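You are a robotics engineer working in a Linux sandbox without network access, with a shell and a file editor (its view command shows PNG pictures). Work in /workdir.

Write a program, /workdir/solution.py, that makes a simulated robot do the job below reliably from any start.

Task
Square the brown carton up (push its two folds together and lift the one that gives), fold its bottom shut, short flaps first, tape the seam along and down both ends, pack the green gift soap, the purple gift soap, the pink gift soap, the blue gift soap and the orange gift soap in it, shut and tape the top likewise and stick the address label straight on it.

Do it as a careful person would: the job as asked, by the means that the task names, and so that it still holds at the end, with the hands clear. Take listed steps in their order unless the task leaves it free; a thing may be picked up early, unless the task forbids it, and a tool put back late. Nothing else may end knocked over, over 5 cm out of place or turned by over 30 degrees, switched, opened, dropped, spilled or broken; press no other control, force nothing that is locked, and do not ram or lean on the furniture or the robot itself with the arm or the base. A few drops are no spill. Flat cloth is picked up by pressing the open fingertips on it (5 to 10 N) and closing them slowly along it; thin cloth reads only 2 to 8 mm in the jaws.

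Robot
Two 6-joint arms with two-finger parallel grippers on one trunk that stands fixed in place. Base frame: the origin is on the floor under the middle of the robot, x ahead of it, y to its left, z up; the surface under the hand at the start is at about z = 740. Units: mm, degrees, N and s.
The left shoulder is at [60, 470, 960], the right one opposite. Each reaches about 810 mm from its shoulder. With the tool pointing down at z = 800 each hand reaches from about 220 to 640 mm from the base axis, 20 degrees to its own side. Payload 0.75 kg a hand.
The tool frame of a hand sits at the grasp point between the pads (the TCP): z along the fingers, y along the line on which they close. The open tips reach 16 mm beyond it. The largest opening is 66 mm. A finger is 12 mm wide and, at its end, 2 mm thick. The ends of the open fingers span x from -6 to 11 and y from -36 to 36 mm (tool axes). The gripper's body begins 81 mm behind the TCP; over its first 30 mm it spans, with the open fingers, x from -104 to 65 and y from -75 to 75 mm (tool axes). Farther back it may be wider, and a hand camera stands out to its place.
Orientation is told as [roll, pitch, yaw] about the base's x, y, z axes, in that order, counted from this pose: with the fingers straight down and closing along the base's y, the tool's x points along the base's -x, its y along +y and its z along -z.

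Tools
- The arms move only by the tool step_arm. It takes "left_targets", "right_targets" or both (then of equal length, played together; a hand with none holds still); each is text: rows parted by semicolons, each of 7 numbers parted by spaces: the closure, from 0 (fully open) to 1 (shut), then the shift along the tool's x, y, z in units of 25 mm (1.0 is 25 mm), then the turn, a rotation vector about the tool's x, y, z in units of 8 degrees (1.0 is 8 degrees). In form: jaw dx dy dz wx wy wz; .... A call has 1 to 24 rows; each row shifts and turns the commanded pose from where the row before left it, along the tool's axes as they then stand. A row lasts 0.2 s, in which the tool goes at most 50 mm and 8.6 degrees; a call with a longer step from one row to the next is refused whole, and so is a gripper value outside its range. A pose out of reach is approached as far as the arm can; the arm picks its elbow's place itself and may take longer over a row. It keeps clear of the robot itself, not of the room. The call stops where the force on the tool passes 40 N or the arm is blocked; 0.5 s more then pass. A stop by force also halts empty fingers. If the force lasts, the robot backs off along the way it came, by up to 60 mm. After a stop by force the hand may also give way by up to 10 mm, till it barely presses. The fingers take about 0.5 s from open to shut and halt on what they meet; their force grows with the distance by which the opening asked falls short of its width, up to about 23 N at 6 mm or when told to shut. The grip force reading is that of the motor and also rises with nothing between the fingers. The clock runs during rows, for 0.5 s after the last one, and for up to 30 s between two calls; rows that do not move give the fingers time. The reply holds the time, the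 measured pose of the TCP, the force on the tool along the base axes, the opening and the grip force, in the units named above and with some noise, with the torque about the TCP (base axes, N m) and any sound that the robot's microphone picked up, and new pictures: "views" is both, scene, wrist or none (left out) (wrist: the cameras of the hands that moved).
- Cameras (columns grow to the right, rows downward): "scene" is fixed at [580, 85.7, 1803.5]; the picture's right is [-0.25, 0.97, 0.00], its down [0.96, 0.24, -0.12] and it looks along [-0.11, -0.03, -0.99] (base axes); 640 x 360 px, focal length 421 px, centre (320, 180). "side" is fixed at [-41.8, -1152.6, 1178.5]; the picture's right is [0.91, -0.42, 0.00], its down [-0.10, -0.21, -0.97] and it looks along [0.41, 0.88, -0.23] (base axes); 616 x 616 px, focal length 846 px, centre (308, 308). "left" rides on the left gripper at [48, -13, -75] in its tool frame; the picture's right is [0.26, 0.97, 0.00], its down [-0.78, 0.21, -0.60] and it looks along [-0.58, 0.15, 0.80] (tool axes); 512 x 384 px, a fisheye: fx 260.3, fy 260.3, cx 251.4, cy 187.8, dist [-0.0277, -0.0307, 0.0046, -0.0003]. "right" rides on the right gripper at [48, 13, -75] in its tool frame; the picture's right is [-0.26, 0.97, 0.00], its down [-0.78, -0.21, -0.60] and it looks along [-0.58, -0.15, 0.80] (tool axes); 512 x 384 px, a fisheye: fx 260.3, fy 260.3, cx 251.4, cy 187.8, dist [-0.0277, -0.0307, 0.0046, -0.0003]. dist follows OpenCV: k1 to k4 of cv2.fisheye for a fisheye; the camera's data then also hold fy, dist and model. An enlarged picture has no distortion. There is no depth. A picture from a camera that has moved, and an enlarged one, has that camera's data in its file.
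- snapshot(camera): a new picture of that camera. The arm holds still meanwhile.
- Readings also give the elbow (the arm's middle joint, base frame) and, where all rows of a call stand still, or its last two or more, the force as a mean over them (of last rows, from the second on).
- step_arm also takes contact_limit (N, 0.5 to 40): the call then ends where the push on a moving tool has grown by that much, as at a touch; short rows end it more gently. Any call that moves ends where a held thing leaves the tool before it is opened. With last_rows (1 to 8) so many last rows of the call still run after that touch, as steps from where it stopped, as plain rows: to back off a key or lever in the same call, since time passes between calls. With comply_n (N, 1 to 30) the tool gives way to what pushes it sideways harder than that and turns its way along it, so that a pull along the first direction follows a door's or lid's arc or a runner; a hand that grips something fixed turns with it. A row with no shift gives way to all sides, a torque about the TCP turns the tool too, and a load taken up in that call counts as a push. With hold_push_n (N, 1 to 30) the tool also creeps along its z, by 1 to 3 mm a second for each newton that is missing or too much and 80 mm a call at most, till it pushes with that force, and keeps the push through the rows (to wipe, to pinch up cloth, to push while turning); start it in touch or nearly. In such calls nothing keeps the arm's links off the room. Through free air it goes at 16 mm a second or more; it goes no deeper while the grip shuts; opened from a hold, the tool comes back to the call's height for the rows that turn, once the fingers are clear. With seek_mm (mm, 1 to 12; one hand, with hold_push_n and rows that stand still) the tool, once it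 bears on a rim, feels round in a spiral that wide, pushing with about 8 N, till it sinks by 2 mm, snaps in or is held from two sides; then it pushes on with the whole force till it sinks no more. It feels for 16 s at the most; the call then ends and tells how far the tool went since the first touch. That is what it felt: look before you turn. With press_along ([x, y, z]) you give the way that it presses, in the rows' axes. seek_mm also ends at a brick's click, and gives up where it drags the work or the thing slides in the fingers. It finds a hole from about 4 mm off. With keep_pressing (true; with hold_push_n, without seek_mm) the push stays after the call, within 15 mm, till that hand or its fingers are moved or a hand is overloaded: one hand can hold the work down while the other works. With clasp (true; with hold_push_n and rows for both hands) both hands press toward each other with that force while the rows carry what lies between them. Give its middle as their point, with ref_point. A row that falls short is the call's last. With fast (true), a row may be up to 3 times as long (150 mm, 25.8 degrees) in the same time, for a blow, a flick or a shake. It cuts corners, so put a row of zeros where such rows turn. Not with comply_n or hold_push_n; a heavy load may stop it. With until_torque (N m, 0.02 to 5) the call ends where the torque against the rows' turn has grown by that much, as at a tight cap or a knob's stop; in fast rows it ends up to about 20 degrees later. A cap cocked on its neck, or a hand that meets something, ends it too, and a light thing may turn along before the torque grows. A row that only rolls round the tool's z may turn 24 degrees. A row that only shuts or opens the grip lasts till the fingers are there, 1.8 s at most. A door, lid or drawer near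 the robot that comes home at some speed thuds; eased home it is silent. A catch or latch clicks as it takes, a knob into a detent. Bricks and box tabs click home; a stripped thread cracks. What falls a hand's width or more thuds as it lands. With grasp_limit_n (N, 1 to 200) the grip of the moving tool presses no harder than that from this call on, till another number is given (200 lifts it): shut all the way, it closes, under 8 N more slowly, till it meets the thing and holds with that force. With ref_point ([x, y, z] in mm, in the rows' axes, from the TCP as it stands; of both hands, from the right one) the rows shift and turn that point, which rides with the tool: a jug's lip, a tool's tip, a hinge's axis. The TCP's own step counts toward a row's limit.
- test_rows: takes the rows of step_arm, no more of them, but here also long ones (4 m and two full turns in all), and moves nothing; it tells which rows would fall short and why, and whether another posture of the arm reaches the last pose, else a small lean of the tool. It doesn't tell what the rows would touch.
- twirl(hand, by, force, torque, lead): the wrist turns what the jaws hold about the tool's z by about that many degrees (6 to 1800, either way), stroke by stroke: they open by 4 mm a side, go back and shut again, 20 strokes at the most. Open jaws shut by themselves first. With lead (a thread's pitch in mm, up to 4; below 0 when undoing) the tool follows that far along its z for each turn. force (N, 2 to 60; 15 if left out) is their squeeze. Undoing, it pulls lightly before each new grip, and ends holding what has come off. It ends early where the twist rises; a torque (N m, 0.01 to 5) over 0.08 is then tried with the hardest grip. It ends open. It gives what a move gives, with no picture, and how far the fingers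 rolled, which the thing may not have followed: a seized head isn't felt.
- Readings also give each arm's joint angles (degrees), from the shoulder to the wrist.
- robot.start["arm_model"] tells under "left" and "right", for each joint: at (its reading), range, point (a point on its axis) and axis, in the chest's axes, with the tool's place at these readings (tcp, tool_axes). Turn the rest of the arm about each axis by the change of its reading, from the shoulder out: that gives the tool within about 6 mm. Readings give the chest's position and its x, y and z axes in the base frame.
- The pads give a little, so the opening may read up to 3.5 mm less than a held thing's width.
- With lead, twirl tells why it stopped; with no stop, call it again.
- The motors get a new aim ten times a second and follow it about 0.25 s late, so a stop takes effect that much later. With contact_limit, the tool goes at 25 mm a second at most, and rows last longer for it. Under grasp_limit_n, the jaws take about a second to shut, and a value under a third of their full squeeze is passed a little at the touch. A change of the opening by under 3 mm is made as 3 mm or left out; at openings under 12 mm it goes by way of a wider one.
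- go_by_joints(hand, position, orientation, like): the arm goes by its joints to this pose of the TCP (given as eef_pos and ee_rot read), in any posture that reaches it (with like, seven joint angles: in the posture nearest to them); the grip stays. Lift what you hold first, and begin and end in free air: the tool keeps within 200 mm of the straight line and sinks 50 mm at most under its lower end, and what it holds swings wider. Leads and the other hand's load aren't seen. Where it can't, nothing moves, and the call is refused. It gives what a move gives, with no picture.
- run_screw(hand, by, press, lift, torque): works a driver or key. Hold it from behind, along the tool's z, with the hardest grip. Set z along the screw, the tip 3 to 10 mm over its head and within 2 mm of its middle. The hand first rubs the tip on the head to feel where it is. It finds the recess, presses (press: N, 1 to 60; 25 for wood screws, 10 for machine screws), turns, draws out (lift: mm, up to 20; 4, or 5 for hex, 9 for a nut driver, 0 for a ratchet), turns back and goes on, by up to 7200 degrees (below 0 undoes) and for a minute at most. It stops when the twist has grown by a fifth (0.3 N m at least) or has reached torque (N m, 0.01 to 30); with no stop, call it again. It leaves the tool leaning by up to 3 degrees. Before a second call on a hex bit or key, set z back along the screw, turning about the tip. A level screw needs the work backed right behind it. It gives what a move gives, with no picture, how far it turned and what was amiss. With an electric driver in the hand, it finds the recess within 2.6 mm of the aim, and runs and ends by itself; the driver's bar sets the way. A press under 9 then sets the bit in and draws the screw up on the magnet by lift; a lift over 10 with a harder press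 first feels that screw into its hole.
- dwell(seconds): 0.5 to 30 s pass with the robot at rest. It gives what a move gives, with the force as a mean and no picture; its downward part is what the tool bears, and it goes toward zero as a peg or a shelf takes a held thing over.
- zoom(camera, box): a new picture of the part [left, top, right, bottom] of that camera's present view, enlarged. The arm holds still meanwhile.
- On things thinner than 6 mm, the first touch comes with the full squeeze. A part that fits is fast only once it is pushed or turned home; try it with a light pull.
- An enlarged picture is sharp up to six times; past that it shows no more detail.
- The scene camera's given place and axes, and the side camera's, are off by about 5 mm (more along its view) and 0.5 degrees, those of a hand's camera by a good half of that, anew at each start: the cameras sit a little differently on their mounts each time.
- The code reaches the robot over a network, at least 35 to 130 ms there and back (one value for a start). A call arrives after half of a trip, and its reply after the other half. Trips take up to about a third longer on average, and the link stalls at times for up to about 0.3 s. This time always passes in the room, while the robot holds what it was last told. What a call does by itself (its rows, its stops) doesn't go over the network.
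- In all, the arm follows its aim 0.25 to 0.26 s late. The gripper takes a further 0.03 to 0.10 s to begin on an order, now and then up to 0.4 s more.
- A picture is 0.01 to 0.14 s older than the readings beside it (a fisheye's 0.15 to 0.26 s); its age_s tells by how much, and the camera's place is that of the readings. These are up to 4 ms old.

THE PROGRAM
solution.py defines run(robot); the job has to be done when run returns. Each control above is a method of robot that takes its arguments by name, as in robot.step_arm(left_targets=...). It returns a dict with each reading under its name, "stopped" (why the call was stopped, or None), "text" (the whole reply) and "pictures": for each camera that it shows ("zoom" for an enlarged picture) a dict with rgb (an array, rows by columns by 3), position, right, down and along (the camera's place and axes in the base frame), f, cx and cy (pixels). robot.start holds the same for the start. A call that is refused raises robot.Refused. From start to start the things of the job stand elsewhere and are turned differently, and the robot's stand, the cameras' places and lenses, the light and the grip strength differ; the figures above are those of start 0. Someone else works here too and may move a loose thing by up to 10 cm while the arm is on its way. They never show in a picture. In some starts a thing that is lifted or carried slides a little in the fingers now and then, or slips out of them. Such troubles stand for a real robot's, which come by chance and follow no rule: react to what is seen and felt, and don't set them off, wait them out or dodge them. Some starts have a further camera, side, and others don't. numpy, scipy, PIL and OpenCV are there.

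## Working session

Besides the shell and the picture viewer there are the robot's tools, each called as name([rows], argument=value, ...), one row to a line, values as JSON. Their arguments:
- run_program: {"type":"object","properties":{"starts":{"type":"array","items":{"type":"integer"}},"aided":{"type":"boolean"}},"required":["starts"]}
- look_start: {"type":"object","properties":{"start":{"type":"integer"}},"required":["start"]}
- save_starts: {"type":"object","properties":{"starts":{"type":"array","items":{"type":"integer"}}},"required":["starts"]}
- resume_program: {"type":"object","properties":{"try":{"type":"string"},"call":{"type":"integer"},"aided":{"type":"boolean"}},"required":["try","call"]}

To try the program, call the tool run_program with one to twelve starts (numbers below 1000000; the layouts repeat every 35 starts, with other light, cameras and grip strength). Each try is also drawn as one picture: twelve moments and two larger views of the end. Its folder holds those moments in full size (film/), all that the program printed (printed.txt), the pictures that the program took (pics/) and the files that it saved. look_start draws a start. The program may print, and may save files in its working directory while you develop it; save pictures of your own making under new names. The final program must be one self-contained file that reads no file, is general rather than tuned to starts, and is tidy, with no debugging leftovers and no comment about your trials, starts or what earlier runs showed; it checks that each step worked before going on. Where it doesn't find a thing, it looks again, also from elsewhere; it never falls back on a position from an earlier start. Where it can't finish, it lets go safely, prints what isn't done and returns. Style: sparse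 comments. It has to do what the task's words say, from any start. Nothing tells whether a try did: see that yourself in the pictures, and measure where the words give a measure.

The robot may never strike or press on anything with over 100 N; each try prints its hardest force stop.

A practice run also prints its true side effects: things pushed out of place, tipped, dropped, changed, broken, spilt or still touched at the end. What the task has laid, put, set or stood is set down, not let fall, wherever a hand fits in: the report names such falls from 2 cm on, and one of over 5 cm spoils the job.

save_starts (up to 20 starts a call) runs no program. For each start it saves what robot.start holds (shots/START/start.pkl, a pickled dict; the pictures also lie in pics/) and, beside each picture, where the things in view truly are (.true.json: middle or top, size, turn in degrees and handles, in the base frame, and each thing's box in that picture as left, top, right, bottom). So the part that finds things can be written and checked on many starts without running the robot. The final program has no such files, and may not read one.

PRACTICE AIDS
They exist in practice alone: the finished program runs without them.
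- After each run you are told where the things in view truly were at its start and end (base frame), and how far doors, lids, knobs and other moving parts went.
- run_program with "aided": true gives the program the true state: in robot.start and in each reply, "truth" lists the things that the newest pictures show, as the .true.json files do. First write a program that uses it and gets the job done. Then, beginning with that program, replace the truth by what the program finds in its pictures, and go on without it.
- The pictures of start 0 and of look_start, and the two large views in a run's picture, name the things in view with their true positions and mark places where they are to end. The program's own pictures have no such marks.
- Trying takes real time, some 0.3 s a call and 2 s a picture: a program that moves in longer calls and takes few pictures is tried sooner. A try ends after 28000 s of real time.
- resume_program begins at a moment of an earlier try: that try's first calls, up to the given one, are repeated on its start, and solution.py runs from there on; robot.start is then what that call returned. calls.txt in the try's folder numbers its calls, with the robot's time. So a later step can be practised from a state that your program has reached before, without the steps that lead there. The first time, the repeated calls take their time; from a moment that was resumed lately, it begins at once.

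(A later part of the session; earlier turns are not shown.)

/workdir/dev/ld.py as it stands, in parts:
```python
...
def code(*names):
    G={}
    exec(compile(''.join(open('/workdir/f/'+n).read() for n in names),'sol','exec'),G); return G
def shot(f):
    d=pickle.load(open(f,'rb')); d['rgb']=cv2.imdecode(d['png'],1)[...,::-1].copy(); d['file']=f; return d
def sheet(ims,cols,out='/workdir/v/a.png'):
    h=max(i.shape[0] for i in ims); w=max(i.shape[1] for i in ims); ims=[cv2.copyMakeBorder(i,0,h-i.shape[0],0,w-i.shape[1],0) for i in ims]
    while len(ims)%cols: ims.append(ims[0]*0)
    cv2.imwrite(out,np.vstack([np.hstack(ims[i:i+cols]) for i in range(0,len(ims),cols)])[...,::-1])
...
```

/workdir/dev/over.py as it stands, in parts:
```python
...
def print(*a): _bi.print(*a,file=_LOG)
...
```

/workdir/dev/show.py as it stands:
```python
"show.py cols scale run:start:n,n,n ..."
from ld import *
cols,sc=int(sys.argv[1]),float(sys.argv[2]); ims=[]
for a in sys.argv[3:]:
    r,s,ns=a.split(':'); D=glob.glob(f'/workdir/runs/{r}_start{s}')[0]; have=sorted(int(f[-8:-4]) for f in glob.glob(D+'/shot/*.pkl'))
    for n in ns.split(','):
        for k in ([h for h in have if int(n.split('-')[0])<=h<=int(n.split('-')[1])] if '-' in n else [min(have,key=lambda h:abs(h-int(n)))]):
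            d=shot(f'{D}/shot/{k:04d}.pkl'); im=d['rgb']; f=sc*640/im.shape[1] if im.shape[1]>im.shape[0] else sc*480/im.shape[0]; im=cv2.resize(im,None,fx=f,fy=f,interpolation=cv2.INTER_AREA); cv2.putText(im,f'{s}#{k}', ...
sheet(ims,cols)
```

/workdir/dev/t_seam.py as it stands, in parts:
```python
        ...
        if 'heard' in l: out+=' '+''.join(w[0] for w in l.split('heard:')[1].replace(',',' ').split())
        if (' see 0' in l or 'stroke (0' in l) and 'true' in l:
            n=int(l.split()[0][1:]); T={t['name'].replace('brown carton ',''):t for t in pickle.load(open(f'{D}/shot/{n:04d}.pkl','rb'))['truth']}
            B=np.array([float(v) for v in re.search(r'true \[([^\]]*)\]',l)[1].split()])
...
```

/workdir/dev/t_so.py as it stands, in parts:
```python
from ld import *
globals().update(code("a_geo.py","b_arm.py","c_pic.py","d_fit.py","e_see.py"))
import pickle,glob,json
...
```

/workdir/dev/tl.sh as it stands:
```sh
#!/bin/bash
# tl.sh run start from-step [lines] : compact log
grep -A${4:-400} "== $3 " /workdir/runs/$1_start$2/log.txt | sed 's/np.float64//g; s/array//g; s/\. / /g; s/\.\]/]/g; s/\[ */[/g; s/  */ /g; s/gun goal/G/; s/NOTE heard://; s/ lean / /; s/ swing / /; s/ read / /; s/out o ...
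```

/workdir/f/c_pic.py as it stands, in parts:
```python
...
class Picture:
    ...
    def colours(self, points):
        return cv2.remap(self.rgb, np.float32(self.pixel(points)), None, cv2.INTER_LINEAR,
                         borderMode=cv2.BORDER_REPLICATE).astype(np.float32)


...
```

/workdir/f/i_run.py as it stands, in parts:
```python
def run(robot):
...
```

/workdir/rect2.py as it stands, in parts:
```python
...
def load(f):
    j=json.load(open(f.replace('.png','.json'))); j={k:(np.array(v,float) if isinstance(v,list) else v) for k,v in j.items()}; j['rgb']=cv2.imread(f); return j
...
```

```bash
cd /workdir/dev && cat > t_snd.py <<'E'
import re,sys,glob
for D in sorted(sum((glob.glob(f'/workdir/runs/{r}_start*') for r in sys.argv[2:]),[])):
    out=''; st=''
    for l in open(D+'/log.txt'):
        if ' look ' in l: st='B' if 'on its' in l else 'T'
        if 'end take_gun' in l: out=D.split('/')[-1].replace('_start',' ')+' '+st+l.split()[0]
        if not out: continue
        if 'heard' in l: out+=' '+''.join(w[0] for w in l.split('heard:')[1].replace(',',' ').split())
        m=re.search(r'true \[([^\]]*)\]',l)
        if m and ' F0' not in l:
            B=[int(float(v)) for v in m[1].split()]; face=l.split()[2].strip('(,'); t=l.split('tls')[1].split()
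            out+=' [%d,%d%s]'%(B[2] if face!='0' else B[0],B[1],' t'+t[0]+'w'+t[2] if face=='-1' and 'stroke' in l else '')+(' |' if 'stroke' in l else '')
        if 'ends' in l or 'TROUBLE' in l:
            if st in sys.argv[1]: print(out[:210]+(' !' if 'TROU' in l else ''))
            out=''
E
python3 t_snd.py T 124 126 | grep -v "^126 63"; python3 t_snd.py B 124
```

```text
124 103 T#628 r [-50,3] sr r [-5,0 t-46w-1] | r r [-88,0] rr rr [24,-2] | [25,-3] r [14,0] rr r [90,0] | r [-19,-10] r [-13,-1] r sr [-71,-4] | s
124 44 T#704 r [-45,2] r r [-2,4 t-50w2] | r [-95,-6] rr rr [32,-9] | [34,-12] rr r [108,-3] | r [-15,-11] [-13,-3] [-17,-8] r [-12,-7] r rsr [-61,-5] | s
124 50 T#710 [-46,36] [-47,35] [-45,40] [-2,50 t-49w-8] | [-97,37] [-89,39] [-91,37] [-89,35] [37,37] | !
124 50 T#883 r [-51,-1] sr r [-11,2 t-48w1] | r [-103,-6] rr rr [24,-6] | [25,-2] r r [106,-1] | r [-15,-9] r [-60,-17] | s
124 51 T#614 r [-51,-5] sr [-17,-6 t-45w3] | r r [-99,-8] rr rr [25,-6] | [26,-11] r r [32,1] r r [95,-2] | r r [-15,-8] [-19,-1] r [-65,2] | sr
124 54 T#617 r [-56,-3] sr [-27,-13 t-41w-0] | sr r r [-93,-14] r r [-96,-1] rr rr [17,-8] | s !
124 54 T#721 r [-47,-1] sr [-6,3 t-42w-7] | sr [-89,-4] rr rr [41,-9] | [42,-10] r r [99,-13] | r [-10,-7] r rsr [-59,0] | s
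124 60 T#593 r [-47,0] sr r [-4,2 t-47w-2] | r [-104,-4] rr rr [23,-6] | [26,2] r r [94,1] | r [-13,-1] r rsr [-63,-8] | s
124 66 T#620 r sr [-49,-2] sr [-9,0 t-45w2] | sr [-98,-8] rr rr [25,-12] | [26,-12] r r [98,-12] | r [-12,-7] r rsr [-60,-13] | s
126 36 T#690 r [-54,0] sr [-12,3 t-49w0] | r r [-96,-5] s !
126 36 T#784 r [-52,-2] sr r [-10,2 t-49w1] | r [-96,-3] rr rr [23,0] | [23,-2] r r [95,5] | r [-17,-4] rr sr [-67,-4] | s
126 37 T#1063 r [-50,-1] sr r [-7,0 t-49w2] | r [-106,-3] rr rr [20,1] | [20,-3] r rr [103,-5] | r r [-18,-9] rr sr [-67,-9] | rs
126 38 T#1285 r [-49,-4] sr r [-7,-3 t-49w-1] | r [-105,-4] rr rr [17,6] | [18,-3] r r [93,3] | r [-15,-4] r sr [-63,-8] | s
126 45 T#974 r [-54,3] rsr r [-15,2 t-48w1] | r [-102,-4] rr rr [24,-1] | [24,6] r r [97,0] | r [-27,2] rsr r [-77,1] | r
126 47 T#1164 r sr [-45,0] r r [-6,-1 t-49w-1] | r r [-92,0] r rr [19,-4] | [21,-7] r r [93,-4] | r [-16,-8] [-12,-3] sr [-60,-1] | s
126 67 T#963 r [-50,-5] sr [-29,-4 t-47w0] | r s !
126 67 T#1043 r [-51,0] sr r [-12,1 t-49w-2] | r [-101,-8] rr rr [14,1] | [15,1] r r [28,3] r r [90,3] | r [-11,-3] r rsr [-63,-5] | s
126 97 T#834 r [-47,3] sr r [-5,3 t-50w2] | r [-102,1] rr rr [22,1] | [23,5] r r [95,0] | r r [-15,-4] r sr [-64,-6] | s
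124 103 B#261 [-46,3] r r [-4,-3 t-47w-2] | r [-95,0] rr rr [21,8] | r [23,-3] r r [92,9] | r [-13,-1] r r [-55,2] | s
124 35 B#240 [-49,55] [-50,55] [-49,58] [-7,58 t-49w-16] | [-97,57] [-95,52] [-84,57] [-89,51] [36,50] | !
124 35 B#416 [-52,3] r r [-9,4 t-49w-3] | r r [-81,2] rr rr [43,-5] | [44,-5] r r [118,-4] | r [-13,-2] r r [-61,1] | s
124 44 B#250 [-42,4] r r [1,4 t-50w-2] | r [-106,5] rr rr [18,-4] | [18,-4] r r [94,-3] | r [-6,-9] [-7,-1] [-5,0] r r [-4,1] r [-51,2] | s
124 50 B#245 [-51,-1] r r [-9,0 t-50w-2] | r [-93,3] rr rr [35,-7] | [36,-7] rr r [119,-6] | r [-15,-7] r r [-57,-11] | s
124 51 B#227 [-46,-3] r r [-3,-4 t-49w-1] | r [-95,-9] rr rr [23,-7] | [25,-7] [26,1] r r [93,-1] | r [-21,-12] r r [-20,-3] r [-65,-3] | s
124 54 B#227 [-51,-2] r r [-18,-8 t-44w-1] | r [-110,-5] r rr [19,-7] | [20,-4] rr r [97,-7] | r [-17,-11] r [-20,0] [-65,3] |
124 60 B#225 [-49,2] r r [-5,-1 t-50w-3] | r [-95,-7] rr rr [25,-4] | [26,-9] [26,2] r r [93,4] | r [-15,-1] r [-63,-6] | s
124 63 B#242 [-51,5] r r [-10,2 t-49w-2] | r [-91,0] rr rr [23,-11] | [25,-8] r r r [13,4] r r [90,2] | r [-14,-6] rr [-66,-1] | s
124 66 B#240 r [-44,-2] r r [-2,2 t-49w-3] | r [-109,-4] rr rr [18,1] | [19,-3] r r [92,2] | r [-5,-6] r r [-56,-4] | s
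124 97 B#234 [-47,1] r r [-4,3 t-50w-3] | r [-92,-5] rr rr [24,-7] | [23,-4] r r [106,0] | r [-13,-2] r r [-61,-7] | s
```

```bash
cd /workdir/dev && python3 - <<'E'
from ld import *
import json
for r,s in ((124,66),(124,54),(124,51),(124,60),(124,103),(124,44),(124,50),(126,36),(126,37),(126,38),(126,45),(126,47),(126,67),(126,97)):
    D=f'/workdir/runs/{r}_start{s}'; o=[]
    for c in ('scene','side'):
        f=sorted(glob.glob(D+f'/pics/*{c}.json'))
        if f: o.append((c,np.round(json.load(open(f[0]))['position'])))
    print(r,s,o)
print(cv2.imread(D+'/film.png').shape)
E
```

```text
124 66 [('scene', array([  59.,  -99., 2163.])), ('side', array([   34., -1088.,  1411.]))]
124 54 [('scene', array([ 347.,  -14., 1922.])), ('side', array([ -58., 1152., 1370.]))]
124 51 [('scene', array([ 111.,  154., 1792.])), ('side', array([ -65.,  762., 1284.]))]
124 60 [('scene', array([ 440.,  156., 1832.])), ('side', array([  59., -845., 1067.]))]
124 103 [('scene', array([ 464.,  137., 1937.])), ('side', array([ 130.,  960., 1169.]))]
124 44 [('scene', array([ 218.,  -77., 1828.])), ('side', array([  25.,  758., 1286.]))]
124 50 [('scene', array([ -48.,  138., 2131.])), ('side', array([  25., -915., 1141.]))]
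126 36 [('scene', array([ 566.,  -26., 2196.])), ('side', array([ 147., -994., 1137.]))]
126 37 [('scene', array([ 104.,  -41., 1815.])), ('side', array([ 263., -903., 1157.]))]
126 38 [('scene', array([ 127.,  -52., 1804.])), ('side', array([  54., -843., 1087.]))]
126 45 [('scene', array([  62.,   41., 2135.])), ('side', array([ 114., -983., 1069.]))]
126 47 [('scene', array([ 682., -416., 2116.])), ('side', array([ 175., -932., 1220.]))]
126 67 [('scene', array([ 177.,  328., 1794.])), ('side', array([ 182., 1233., 1315.]))]
126 97 [('scene', array([ 130.,  -11., 1814.])), ('side', array([ 184.,  764., 1187.]))]
(1000, 1280, 3)
```

```bash
cd /workdir/dev && cat > t_wall.py <<'E'
"t_wall.py run:start ... : the end walls as the side camera saw them at each stroke"
from ld import *
import re
G=code('a_geo.py','b_arm.py','c_pic.py'); ims=[]
for a in sys.argv[1:]:
    r,s,lo,hi=a.split(':'); D=f'/workdir/runs/{r}_start{s}'
    for l in open(D+'/log.txt'):
        n=int(l.split()[0][1:])
        if ' look ' in l: box=[float(v) for v in re.findall(r'\[([^\]]*)\]',l)[0].split()]; z=909 if 'on its' in l else 835
        if 'stroke (0' in l and int(lo)<=n<=int(hi):
            d=shot(f'{D}/shot/{n:04d}.pkl'); p=G['Picture'](d); u=G['heading'](box[2]+90); nn=G['heading'](box[2]); top=np.array([*box[:2],z])
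            t=np.arange(-40,-215,-.6); w=np.arange(-85,85,.9)
            P=top+np.clip(t,-113,113)[:,None,None]*u+w[None,:,None]*nn-np.array([0,0,1])*np.maximum(np.abs(t)-113,0)[:,None,None]
            im=(255*(p.colours(P)/255)**.6).astype(np.uint8); cv2.putText(im,f'{s}#{n}',(4,16),0,.55,(255,255,0),2); ims.append(im)
sheet(ims,8)
E
python3 t_wall.py 124:66:240:700 124:60:280:650 124:50:900:950 126:36:800:850 126:37:1080:1130 126:38:1300:1350 126:45:1000:1040
```

```text
(no output)
```

View /workdir/v/a.png

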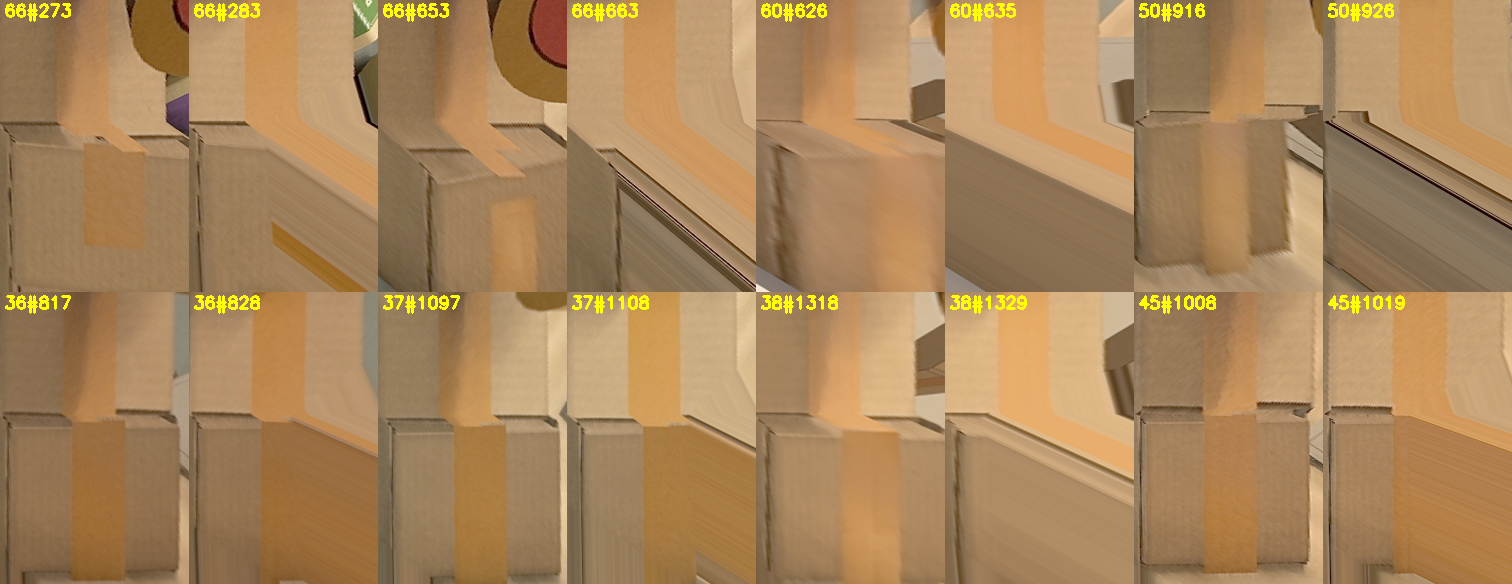

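```bash
cd /workdir/dev && cat > t_tail2.py <<'E'
"t_tail2.py run... : unrolled tape from the scene close-ups, with the sounds of the last end"
from ld import *
import re
G=code('a_geo.py','b_arm.py','c_pic.py'); ims=[]
for D in sorted(sum((glob.glob(f'/workdir/runs/{r}_start*') for r in sys.argv[1:]),[])):
    snd=''
    for l in open(D+'/log.txt'):
        n=int(l.split()[0][1:])
        if ' look ' in l: box=[float(v) for v in re.findall(r'\[([^\]]*)\]',l)[0].split()]; z=909 if 'on its' in l else 835
        if 'stroke (0, 30' in l: snd=''
        if 'heard' in l: snd+=' '+''.join(w[0] for w in l.split('heard:')[1].replace(',',' ').split())
        if 'see 1' in l and ' F0' not in l: snd+='|'
        if ' taped ' in l:
            d=shot(f'{D}/shot/{n:04d}.pkl'); p=G['Picture'](d); u=G['heading'](box[2]+90); nn=G['heading'](box[2]); top=np.array([*box[:2],z])
            if (p.place-top)@u<113+130: continue
            t=np.arange(95,200,.6); w=np.arange(-60,60,.9)
            P=top+np.clip(t,-113,113)[:,None,None]*u+w[None,:,None]*nn-np.array([0,0,1])*np.maximum(np.abs(t)-113,0)[:,None,None]
            im=(255*(p.colours(P)/255)**.5).astype(np.uint8); cv2.putText(im,f'{D.split("start")[1]}#{n}',(4,14),0,.45,(0,0,0),1); cv2.putText(im,snd.replace(' ',','),(2,170),0,.45,(255,255,0),1); ims.append(im)
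sheet(ims,10)
E
python3 t_tail2.py 124 126
```

```text
(no output)
```

View /workdir/v/a.png

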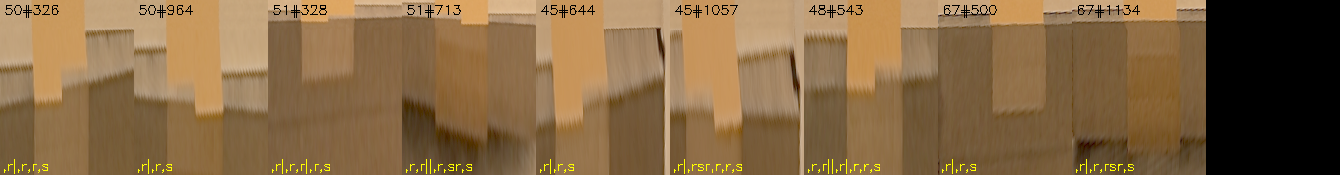

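```bash
cd /workdir && dev/tl.sh 126 99 4 60 | grep -E "look|see|stroke|end " | head -14; echo; dev/tl.sh 126 63 15 16 | grep -v FORCE; echo; dev/tl.sh 126 48 14 30 | grep -vE "FORCE|so far"; grep zero runs/126_start{99,48,63}/log.txt | dev/cl 150
```

```text
#256 look on its [369 -102 46 88 85 85 50 52] moved [-2 3 -2] true-est [-1.4 -2.8 -1 ] -1 w89 b[88 89 52 52] t[? ? 2 ?]
#270 end hold_shut lz916
#290 end take_gun lz916 rz888
#293 see -1 [-1 1 0 4 -1] 0.36 goal [-145 6 -45] [-144 4 -49] F0 g21.8 true [-145 1 -48] [-1 -0 0] tls -50 1 -4
#294 see -1 [-1 1 0 4 -1] 0.37 goal [-145 7 -45] [-144 5 -49] F0 g21.8 true [-145 3 -46] [-2 0 0] tls -51 1 -5
#305 see -1 [-1 0 0 4 -1] 0.39 goal [-124 -1 -46] [-124 -1 -45] F5 g21.8 true [-126 -4 -43] [-1 -0 1] tls -50 1 -3
#308 stroke (-1, -46, -2, 2) True 2 goal [-124 -0 -2] [-123 -0 -1] F5 g21.8 true [-124 -3 1] [-1 -0 0] tls -50 2 -2
#310 see 0 [-1 1 0 3 1] 0.29 goal [-97 1 31] [-95 3 34] F0 g21.8 true [-98 -5 36] [-0 -3 -2] tls -21 2 3
#321 see 0 [-1 4 0 4 -1] 0.27 goal [-94 2 10] [-100 -3 9] F5 g22.2 true [-99 -9 15] [-1 1 -3] tls -24 -0 -1
#329 see 0 [-2 1 0 1 1] 0.27 goal [-103 0 24] [-103 -1 23] F0 g21.8 true [-103 -11 29] [-0 -3 -4] tls -21 3 6
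#340 see 0 [-1 8 0 2 -2] 0.22 goal [-87 2 7] [-96 -0 7] F7 g23.3 true [-93 -8 14] [-1 4 -6] tls -28 -1 -1
#348 see 0 [-2 0 0 -1 1] 0.27 goal [-111 -2 19] [-112 -6 16] F0 g21.8 true [-112 -13 23] [-0 -2 -3] tls -18 3 8
#359 see 0 [-1 9 0 2 -1] 0.25 goal [-86 3 5] [-101 1 5] F8 g23.7 true [-98 -9 15] [0 7 -4] tls -29 -3 -5
#362 stroke (0, -99, 30, 4) False 2 goal [30 0 5] [11 -5 4] F8 g24.1 true [15 -10 13] [1 11 -1] tls -21 -1 -2

#631 == 15 fold the top t1112 real1337
#639 followed 3 l at [22 99 47] lag [-2 9 0] push [-1 1 3]
#662 followed 14 l at [72 -8 -7] lag [2 -2 -4] push [2 0 -10] r at [-56 -10 -14] lag [-0 -0 0] push [0 -0 -5]
#667 followed 5 r at [-26 -10 -19] lag [-8 0 1] push [-1 -0 -7]
#690 followed 17 l at [57 5 18] lag [-7 24 -2] push [-1 11 -3]
#695 followed 4 l at [51 25 6] lag [-1 4 -2] push [3 -0 1]
#713 followed 13 r at [17 -28 9] lag [3 -0 -5] push [2 3 -15]
#718 look standi [475 -54 21 91 85 85 41 67] moved [61 46 -28] true-est [3.2 -0.1 -1 ] 2 w88 b[90 ? 90 ?] t[88 84 -21 42]
#718 == 16 tape the top t1233 real1534
#728 followed 4 l at [92 -1 7] lag [0 1 -2] push [0 -1 -4]
#730 end hold_shut lz840
#735 glance (([2., 4]), 0)
#745 gap 23.1 N 10.7 lag [-1.2 1.3 0.4]
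#748 gap 21.8 N 26.7 lag [0.7 2.6 4.5]
#749 end take_gun lz840 rz886
#753 see -1 [1 0 0 -3 2] 0.38 goal [-139 -7 -45] [-139 -8 -47] F0 g21.8 true [-139 -4 -50] [1 0 -1] tls -51 -0 1
#754 see -1 [1 1 0 -3 1] 0.41 goal [-138 -6 -44] [-139 -7 -46] F0 g21.8 true [-141 -1 -51] [0 0 0] tls -51 -0 1

#734 == 14 move it back t1180 real1482
#742 gap 2.4 N 31.7 lag [0.7 -2.9 0.1]
#746 followed 3 l at [88 -67 36] lag [-5 3 -0] push [1 -3 -2]
#751 look standi [384 -108 50 90 -4 1 5 -32] moved [-1 -3 2] true-est [-3.5 5.2 -1 ] 1 w89 b[90 ? ? 90] t[0 1 -29 -4]
#751 == 15 fold the top t1214 real1527
#759 followed 3 l at [19 109 49] lag [1 -2 -2] push [1 2 -1]
#786 followed 18 l at [71 -9 -5] lag [3 -1 -6] push [-0 -1 -14] r at [-55 -9 -13] lag [-1 -1 -1] push [1 1 -6]
#792 followed 6 r at [-21 -11 -19] lag [-13 1 1] push [-0 3 -13]
#814 STOP stopped in row 2 (left hand): the arm was blocked (hand on something outside); t
#814 TROUBLE stopped in row 2 (left hand): the arm was blocked (hand on something outside); the commanded pose is now the measured one ['fold_top:1708
#816 w89 b[90 ? 90 90] t[106 92 -39 53]
#824 look standi [402 -89 42 91 80 77 25 1] moved [17 19 -8] true-est [-3.2 1.8 -1 ] 1 w89 b[? ? 90 ?] t[86 82 -29 26]
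runs/126_start99/log.txt:#46 zero [-1 -0.3 0 1.5 1.3 0.6] [0.1 -0.1 0.1 1 -1.5 2.5] bounds 210 -279 185 Thing(middle=([574 , -83.3, 740 ]), angle=(8.0
runs/126_start48/log.txt:#52 zero [0.8 -0.4 -0.3 -0.4 -2 6.3] [2.1 -0.2 -0.1 -6.7 -0.3 -3.1] bounds 262 -306 133 Thing(middle=([644 , -88.8, 740 ]), a
runs/126_start63/log.txt:#46 zero [0.8 -0.1 -0.1 -1.3 0.5 0.3] [-0.1 -0.2 0 0.2 0.9 3.2] bounds 304 -334 127 Thing(middle=([682 , -116.4, 740 ]), angl
```

```bash
cd /workdir && for r in 124 126; do for d in runs/${r}_start*; do grep -A14 "== 15" $d/log.txt | grep -E "followed|look" | head -7 | sed 's/followed//; s/push \[[^]]*\]//g; s/true-est.* t\[/t[/; s/look standi \[[^]]*\]//; s/#[0-9]* //' | dev/cl 200 | awk '/moved/{printf "%s\n",$0; exit} !/ r at .*r at|l at .* r at/{printf "%s;",$0}' | sed "s/^/${d##*start} /; s/ at / /g; s/ lag //g"; done; done; cd dev; python3 show.py 3 1 126:48:815,816,824 126:63:631,718
```

```text
103  4 r [-30 -10 -19][-4 0 1] ; 10 l [49 28 19][1 1 -3] ; 4 l [47 32 6][3 -4 -2] ; 13 r [18 -26 10][2 -3 -5] ; moved [12 -6 -1] t[89 89 52 53]
44  6 r [-29 -13 -23][-5 3 5] ; 13 l [50 26 20][0 4 -3] ; 4 l [51 28 6][-1 1 -2] ; 11 r [19 -28 5][1 -1 -1] ; moved [14 -2 -6] t[88 88 50 53]
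50  5 r [-28 -10 -19][-6 0 1] ; 12 l [49 28 19][1 1 -3] ; 6 l [49 29 9][1 0 -5] ; 11 r [19 -25 9][1 -4 -4] ; moved [-1 -6 0] t[89 89 52 53]
51  6 r [-19 -12 -19][-15 2 1] ; 16 l [51 25 16][-1 5 1] ; 3 l [48 31 7][2 -2 -3] ; 12 r [20 -27 9][-0 -2 -4] ; moved [2 -3 -2] t[89 89 52 53]
54  5 r [-26 -10 -17][-8 0 -1] ; 11 l [50 29 20][0 0 -3] ; 6 l [49 26 11][1 3 -7] ; 11 r [20 -25 11][0 -4 -6] ; moved [1 -8 0] t[89 89 52 53]
60  4 r [-28 -10 -18][-6 0 0] ; 11 l [49 28 20][1 2 -3] ; 4 l [50 29 8][-0 -0 -4] ; 9 r [20 -26 8][-0 -3 -4] ; moved [5 -5 0] t[88 88 51 52]
66  6 r [-30 -10 -20][-4 0 2] ; 12 l [51 26 19][-1 3 -2] ; 5 l [49 31 6][1 -2 -2] ; 11 r [22 -28 6][-2 -1 -1] ; moved [7 -9 -1] t[89 89 52 53]
36  3 l [22 101 48][-2 6 0] ; 6 r [-29 -10 -19][-5 0 1] ; 18 l [47 33 17][3 -3 -1] ; 4 l [51 28 10][-1 1 -6] ; 12 r [19 -27 8][1 -2 -3] ; moved [19 2 -8] t[88 88 51 53]
37  3 l [22 104 47][-2 4 1] ; 3 r [-34 -11 -18][0 1 -0] ; 17 l [50 26 19][-0 4 -3] ; 2 l [51 26 7][-1 2 -2] ; 11 r [20 -28 7][0 -1 -3] ; moved [7 5 -7] t[88 88 51 52]
38  3 l [20 105 49][0 2 -1] ; 6 r [-21 -10 -18][-13 -0 0] ; 17 l [50 26 17][-0 4 -0] ; 3 l [51 27 8][-1 2 -4] ; 13 r [20 -27 10][-0 -2 -5] ; moved [13 1 -8] t[87 87 52 52]
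45  3 l [21 105 47][-1 2 0] ; 6 r [-19 -11 -19][-15 1 1] ; 19 l [52 26 13][-2 3 3] ; 2 l [51 27 8][-1 2 -4] ; 15 r [20 -26 10][0 -3 -6] ; moved [17 10 -8] t[88 88 52 53]
47  3 l [20 106 50][-0 2 -2] ; 6 r [-28 -9 -17][-6 -1 -1] ; 18 l [50 26 16][-0 3 -0] ; 2 l [49 29 6][1 -0 -1] ; 11 r [19 -28 6][1 -1 -2] ; moved [14 6 -6] t[88 88 51 52]
48  3 l [19 109 49][1 -2 -2] ; 6 r [-21 -11 -19][-13 1 1] ;63  3 l [22 99 47][-2 9 0] ; 5 r [-26 -10 -19][-8 0 1] ; 17 l [57 5 18][-7 24 -2] ; 4 l [51 25 6][-1 4 -2] ; 13 r [17 -28 9][3 -0 -5] ; moved [61 46 -28] t[88 84 -21 42]
67  3 l [21 103 50][-1 4 -2] ; 6 r [-25 -10 -18][-9 -0 -0] ; 16 l [50 28 15][0 2 1] ; 2 l [50 27 9][0 2 -5] ; 11 r [20 -27 8][0 -2 -4] ; moved [14 5 -7] t[87 87 51 52]
97  3 l [20 104 50][-0 3 -2] ; 6 r [-27 -12 -18][-7 2 0] ; 18 l [50 27 15][-0 2 1] ; 4 l [49 29 10][1 -0 -6] ; 13 r [19 -27 9][1 -1 -5] ; moved [16 6 -9] t[88 88 52 52]
```

View /workdir/v/a.png

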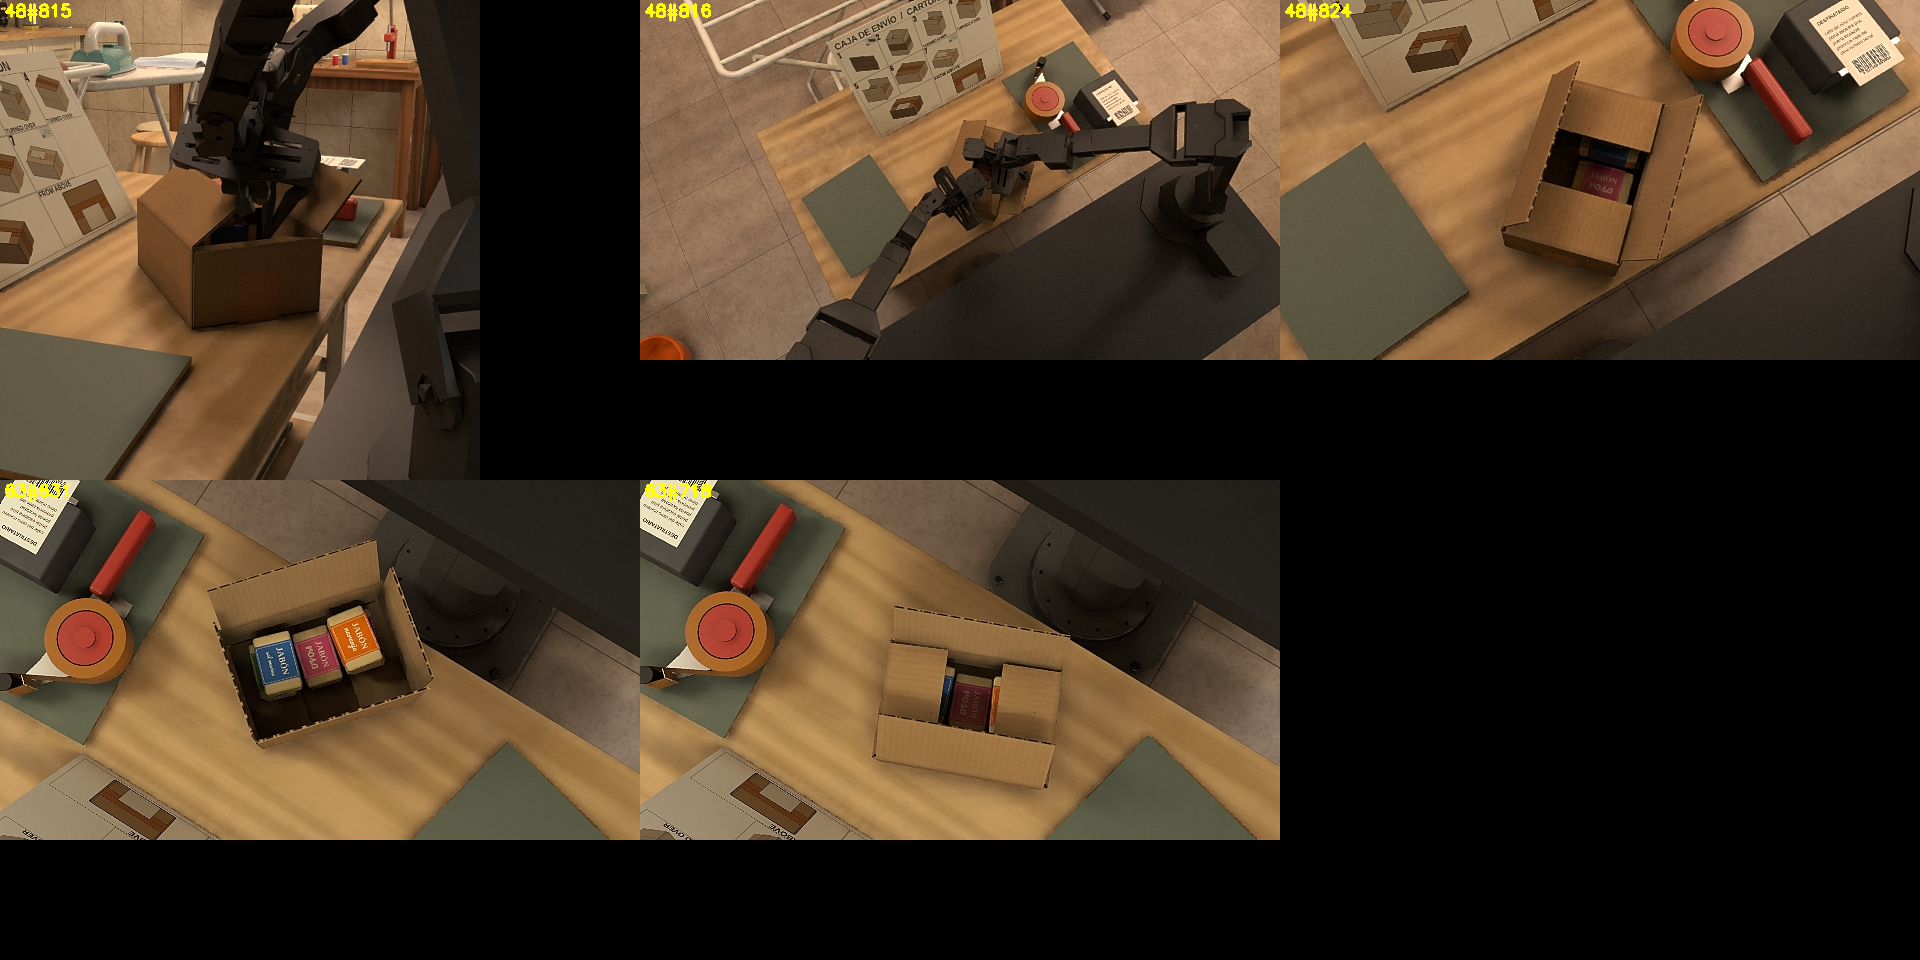

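```bash
cd /workdir && sed -n '/^#824/,/^#882/p' runs/126_start48/log.txt | grep -v "so far" | sed 's/stopped in row.*now the me//' | dev/cl 170; echo; dev/tl.sh 126 69 1 26 | grep -v FORCE | cut -c1-210;  grep -h " lift " runs/126_start*/log.txt | cut -c1-200
```

```text
#824 look standi [402 -89 42 91 80 77 25 1] moved [17 19 -8] true-est [-3.2 1.8 -1 ] 1 w89 b[? ? 90 ?] t[86 82 -29 26]
#835 followed 6 l at [51 28 -0] lag [-1 1 5] push [-1 0 1]
#853 FORCE r 34 [-9 -3 32] [38 17 124 117 27 -127] ['fold_top', 'follow', 'follow']
#854 FORCE r 33 [-8 -2 32] [38 17 124 117 27 -127] ['fold_top', 'follow', 'follow']
#855 FORCE r 33 [-9 -2 32] [38 17 124 118 27 -127] ['fold_top', 'follow', 'follow']
#856 STOP stopped in row 2 (right hand): the force on the tool passed its limit at 40 N (t
#856 FORCE r 2 [-1 -0 2] [38 17 124 119 27 -128] ['fold_top', 'follow', 'follow']
#856 TROUBLE ['fold_top:1717', 'follow:1935', 'follow:536', 'move:511'] l[437 -19 793] gap0.0 r[372 -87 871] gap0.0
#858 w89 b[90 ? ? 90] t[86 81 10 25]
#864 look standi [379 -120 57 90 82 77 25 -1] moved [-22 -30 14] true-est [-3.3 1.7 -1 ] 1 w89 b[? ? ? 90] t[86 81 -0 25]
#875 followed 6 l at [43 37 14] lag [7 -8 -9] push [6 -3 -11]
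#880 STOP stopped in row 4 (right hand): the force on the tool passed its limit at 40 N (t
#880 FORCE r 1 [-0 0 0] [19 -1 140 92 48 -130] ['fold_top', 'approach', 'go']
#880 TROUBLE ['fold_top:1716', 'approach:395', 'go:405', 'move:1914'] l[400 -47 800] gap0.0 r[313 -201 915] gap0.0
#882 w89 b[90 ? ? 90] t[85 82 13 25]

#52 == 1 square the carton t92 real92
#69 look lying [425 68 9 2 0 0 0 0] moved [3 -1 0] true-est [1.2 -3.5 -1.1] w? b[? 0 0 -1] t[? 0 0 -1]
#84 felt left 20.9/6 20.7/6 20.3/5 18.7/4 17.0/5 16.8/7 16.5/9 16.5/11 16.4/12
#123 end pin lz748
#124 look lying [427 68 9 2 0 0 0 0] moved [2 0 0] true-est [1.5 -3.1 -1.1] w? b[? 0 -0 -1] t[? 0 0 -1]
#142 felt right 15.7/4 14.7/4 12.5/5 10.9/4 9.1/4 7.3/5 6.0/6 5.6/5 3.9/5 2.6/6 2.5/11
#160 lift dip61 13/7.8 15/7.8/-1,-1 15/8.0/-8,-3 15/8.0/-8,-3 14/8.0/-8,-3 13/8.0/-7,-2 14/8.0/-7,-2 15/8.0/-8,-3 13/8.0/-7,-4 14/8.0/-5,-3 15/8.0/-4,
#163 look lying [424 71 8 2 0 0 0 0] moved [-2 3 0] true-est [1.6 -3.6 -1.7] w? b[? 0 -0 -1] t[? 0 0 -1]
#163 TROUBLE the carton is not square ['square:1261'] l[158 744 1158] gap0.0 r[302 -608 1149] gap65.6
#165 w? b[? ? ? ?] t[? ? ? ?]
#167 look lying [424 71 8 3 1 2 0 0] moved [0 0 0] w? b[? ? ? ?] t[? ? ? ?]
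#211 TROUBLE the finger missed the ledge ['square:1257', 'g:1942', 'pin:1314'] l[302 36 745] gap0.0 r[302 -608 1149] gap65.6
#213 w2 b[1 0 -0 -1] t[? 0 0 -1]
#219 look lying [425 72 8 2 5 -12 -2 8] moved [1 1 0] true-est [1.7 -3.5 -1 ] w2 b[1 0 -0 -1] t[? 0 ? ?]
#231 NOTE left hand : row 1 (row 1: the arm would meet the robot's body; short by 4.0 mm and 1.0 degrees)
#242 NOTE left hand : row 1 (row 1: the arm would meet the robot's body; short by 3.0 mm and 1.0 degrees)
#258 end pin lz748
#259 look lying [426 71 8 2 5 -12 -2 8] moved [1 -1 0] true-est [1.8 -3.6 -1 ] w? b[? 0 -0 -1] t[? 0 0 -1]
#274 felt right 17.1/4 14.8/4 12.9/4 11.1/4 8.6/4 8.5/4 6.5/4 5.3/5 3.6/4 2.7/7 2.6/10
#292 lift dip64 16/8.0 17/7.9/-1,1 16/8.1/-8,-2 16/8.1/-8,-1 17/8.1/-9,-2 16/8.1/-8,-1 18/8.1/-7,-0 16/8.1/-8,-1 16/8.1/-7,-2 18/8.1/-3,-1 17/8.1/-2,-
#296 look lying [424 73 8 2 5 -12 -2 8] moved [-2 3 0] true-est [1.8 -3.7 -1.5] w? b[? -1 -0 -1] t[? 0 0 -1]
#296 TROUBLE the carton is not square ['square:1261'] l[129 740 1160] gap0.0 r[303 -610 1148] gap65.6
#298 w? b[? ? ? ?] t[? ? ? ?]
#300 look lying [424 73 8 2 7 -7 0 1] moved [0 0 0] w? b[? ? ? ?] t[? ? ? ?]
#340 end pin lz748
#341 look lying [429 71 9 2 7 -7 0 1] moved [5 -2 1] true-est [1.5 -3.6 -1.1] w? b[? -0 -0 -1] t[? 0 0 -1]
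#124 lift dip42 14/6.7 15/6.6/-0,1 15/6.6/-2,-1 15/6.6/-2,1 16/6.6/-4,0 16/6.6/-4,1 16/6.6/-4,0 16/6.6/-6,-3 17/6.6/-5,-1 17/6.6/-6,-3 17/6.8/-2,-13
#131 lift dip43 16/5.6 15/5.6/0,0 15/5.6/0,1 16/5.6/-3,-1 17/5.6/-5,-1 16/5.6/-5,-0 17/5.6/-4,-0 17/5.6/-7,-2 17/5.6/-6,-2 17/5.6/-8,-4 16/5.5/-4,-13
#137 lift dip42 13/4.2 14/3.6/0,0 14/3.6/0,1 14/3.6/-1,0 14/3.6/-2,0 13/3.7/-2,-1 14/3.6/-4,-1 12/3.6/-4,-4 14/3.6/-4,-3 14/3.6/-5,-4 14/3.6/-2,-12
#132 lift dip42 15/5.7 16/5.6/1,2 16/5.7/1,2 17/5.7/-1,-0 16/5.7/-2,-1 17/5.7/-2,-1 16/5.8/-2,-1 16/5.8/-5,-3 15/5.8/-4,-5 17/5.9/-6,-7 18/5.8/-2,-18
#129 lift dip43 16/5.5 16/5.2/-1,-1 16/5.2/0,1 15/5.2/-2,-1 16/5.2/-2,-1 16/5.2/-3,-1 16/5.2/-3,-1 16/5.2/-5,-3 14/5.2/-5,-4 15/5.2/-6,-5 17/5.2/-2,-13
#130 lift dip43 12/1.7 16/1.3/-2,-1 15/1.3/-2,0 15/1.3/-3,-1 16/1.3/-3,0 16/1.3/-4,-0 15/1.3/-5,-1 15/1.3/-6,-3 16/1.3/-6,-4 15/1.3/-6,-5 16/1.3/-3,-12
#136 lift dip43 17/7.9 18/7.9/-1,0 17/7.7/-0,-1 16/7.7/-1,-1 18/7.7/-3,-2 18/7.7/-3,-1 16/7.7/-3,-0 17/7.7/-7,-3 18/7.7/-5,-3 18/7.7/-6,-4 18/7.6/-2,-15
#129 lift dip43 14/5.8 15/5.2/-2,-0 14/5.2/-2,-0 14/5.2/-3,-1 15/5.2/-4,-1 16/5.2/-3,-1 15/5.2/-4,-1 15/5.2/-5,-3 15/5.2/-4,-3 15/5.2/-4,-4 16/5.5/-2,-12
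#125 lift dip48 13/6.7 14/6.7/-1,1 14/6.7/2,3 14/6.7/0,1 15/6.7/-1,1 14/6.7/-1,1 14/6.7/-2,0 14/6.7/-3,-1 14/6.7/-3,-2 15/6.8/-5,-4 16/6.5/-0,-12
#160 lift dip61 13/7.8 15/7.8/-1,-1 15/8.0/-8,-3 15/8.0/-8,-3 14/8.0/-8,-3 13/8.0/-7,-2 14/8.0/-7,-2 15/8.0/-8,-3 13/8.0/-7,-4 14/8.0/-5,-3 15/8.0/-4,-3
#292 lift dip64 16/8.0 17/7.9/-1,1 16/8.1/-8,-2 16/8.1/-8,-1 17/8.1/-9,-2 16/8.1/-8,-1 18/8.1/-7,-0 16/8.1/-8,-1 16/8.1/-7,-2 18/8.1/-3,-1 17/8.1/-2,-1
#374 lift dip51 15/7.9 16/7.9/-1,1 16/7.9/-2,1 16/7.9/-3,0 19/11.1/12,8 24/15.1/33,14 16/4.9/-7,-1 15/4.9/-2,-1 15/4.9/-2,-1 14/4.9/0,-1 16/4.9/2,-1
#129 lift dip43 15/7.4 17/7.4/-1,-1 16/7.4/-1,-0 17/7.4/-3,-2 17/7.4/-4,-1 16/7.4/-3,-1 17/7.4/-4,-1 16/7.4/-6,-2 16/7.4/-7,-4 16/7.4/-6,-4 20/7.7/-1,-14
#172 lift dip46 14/4.5 12/4.4/4,1 10/4.4/4,-1 11/4.5/3,-2 12/4.5/-2,-6 12/4.5/-4,-5 12/4.5/-5,-4 11/4.5/-9,-6 10/4.5/-11,-8 10/4.5/-14,-12 12/4.5/-12,-16
```

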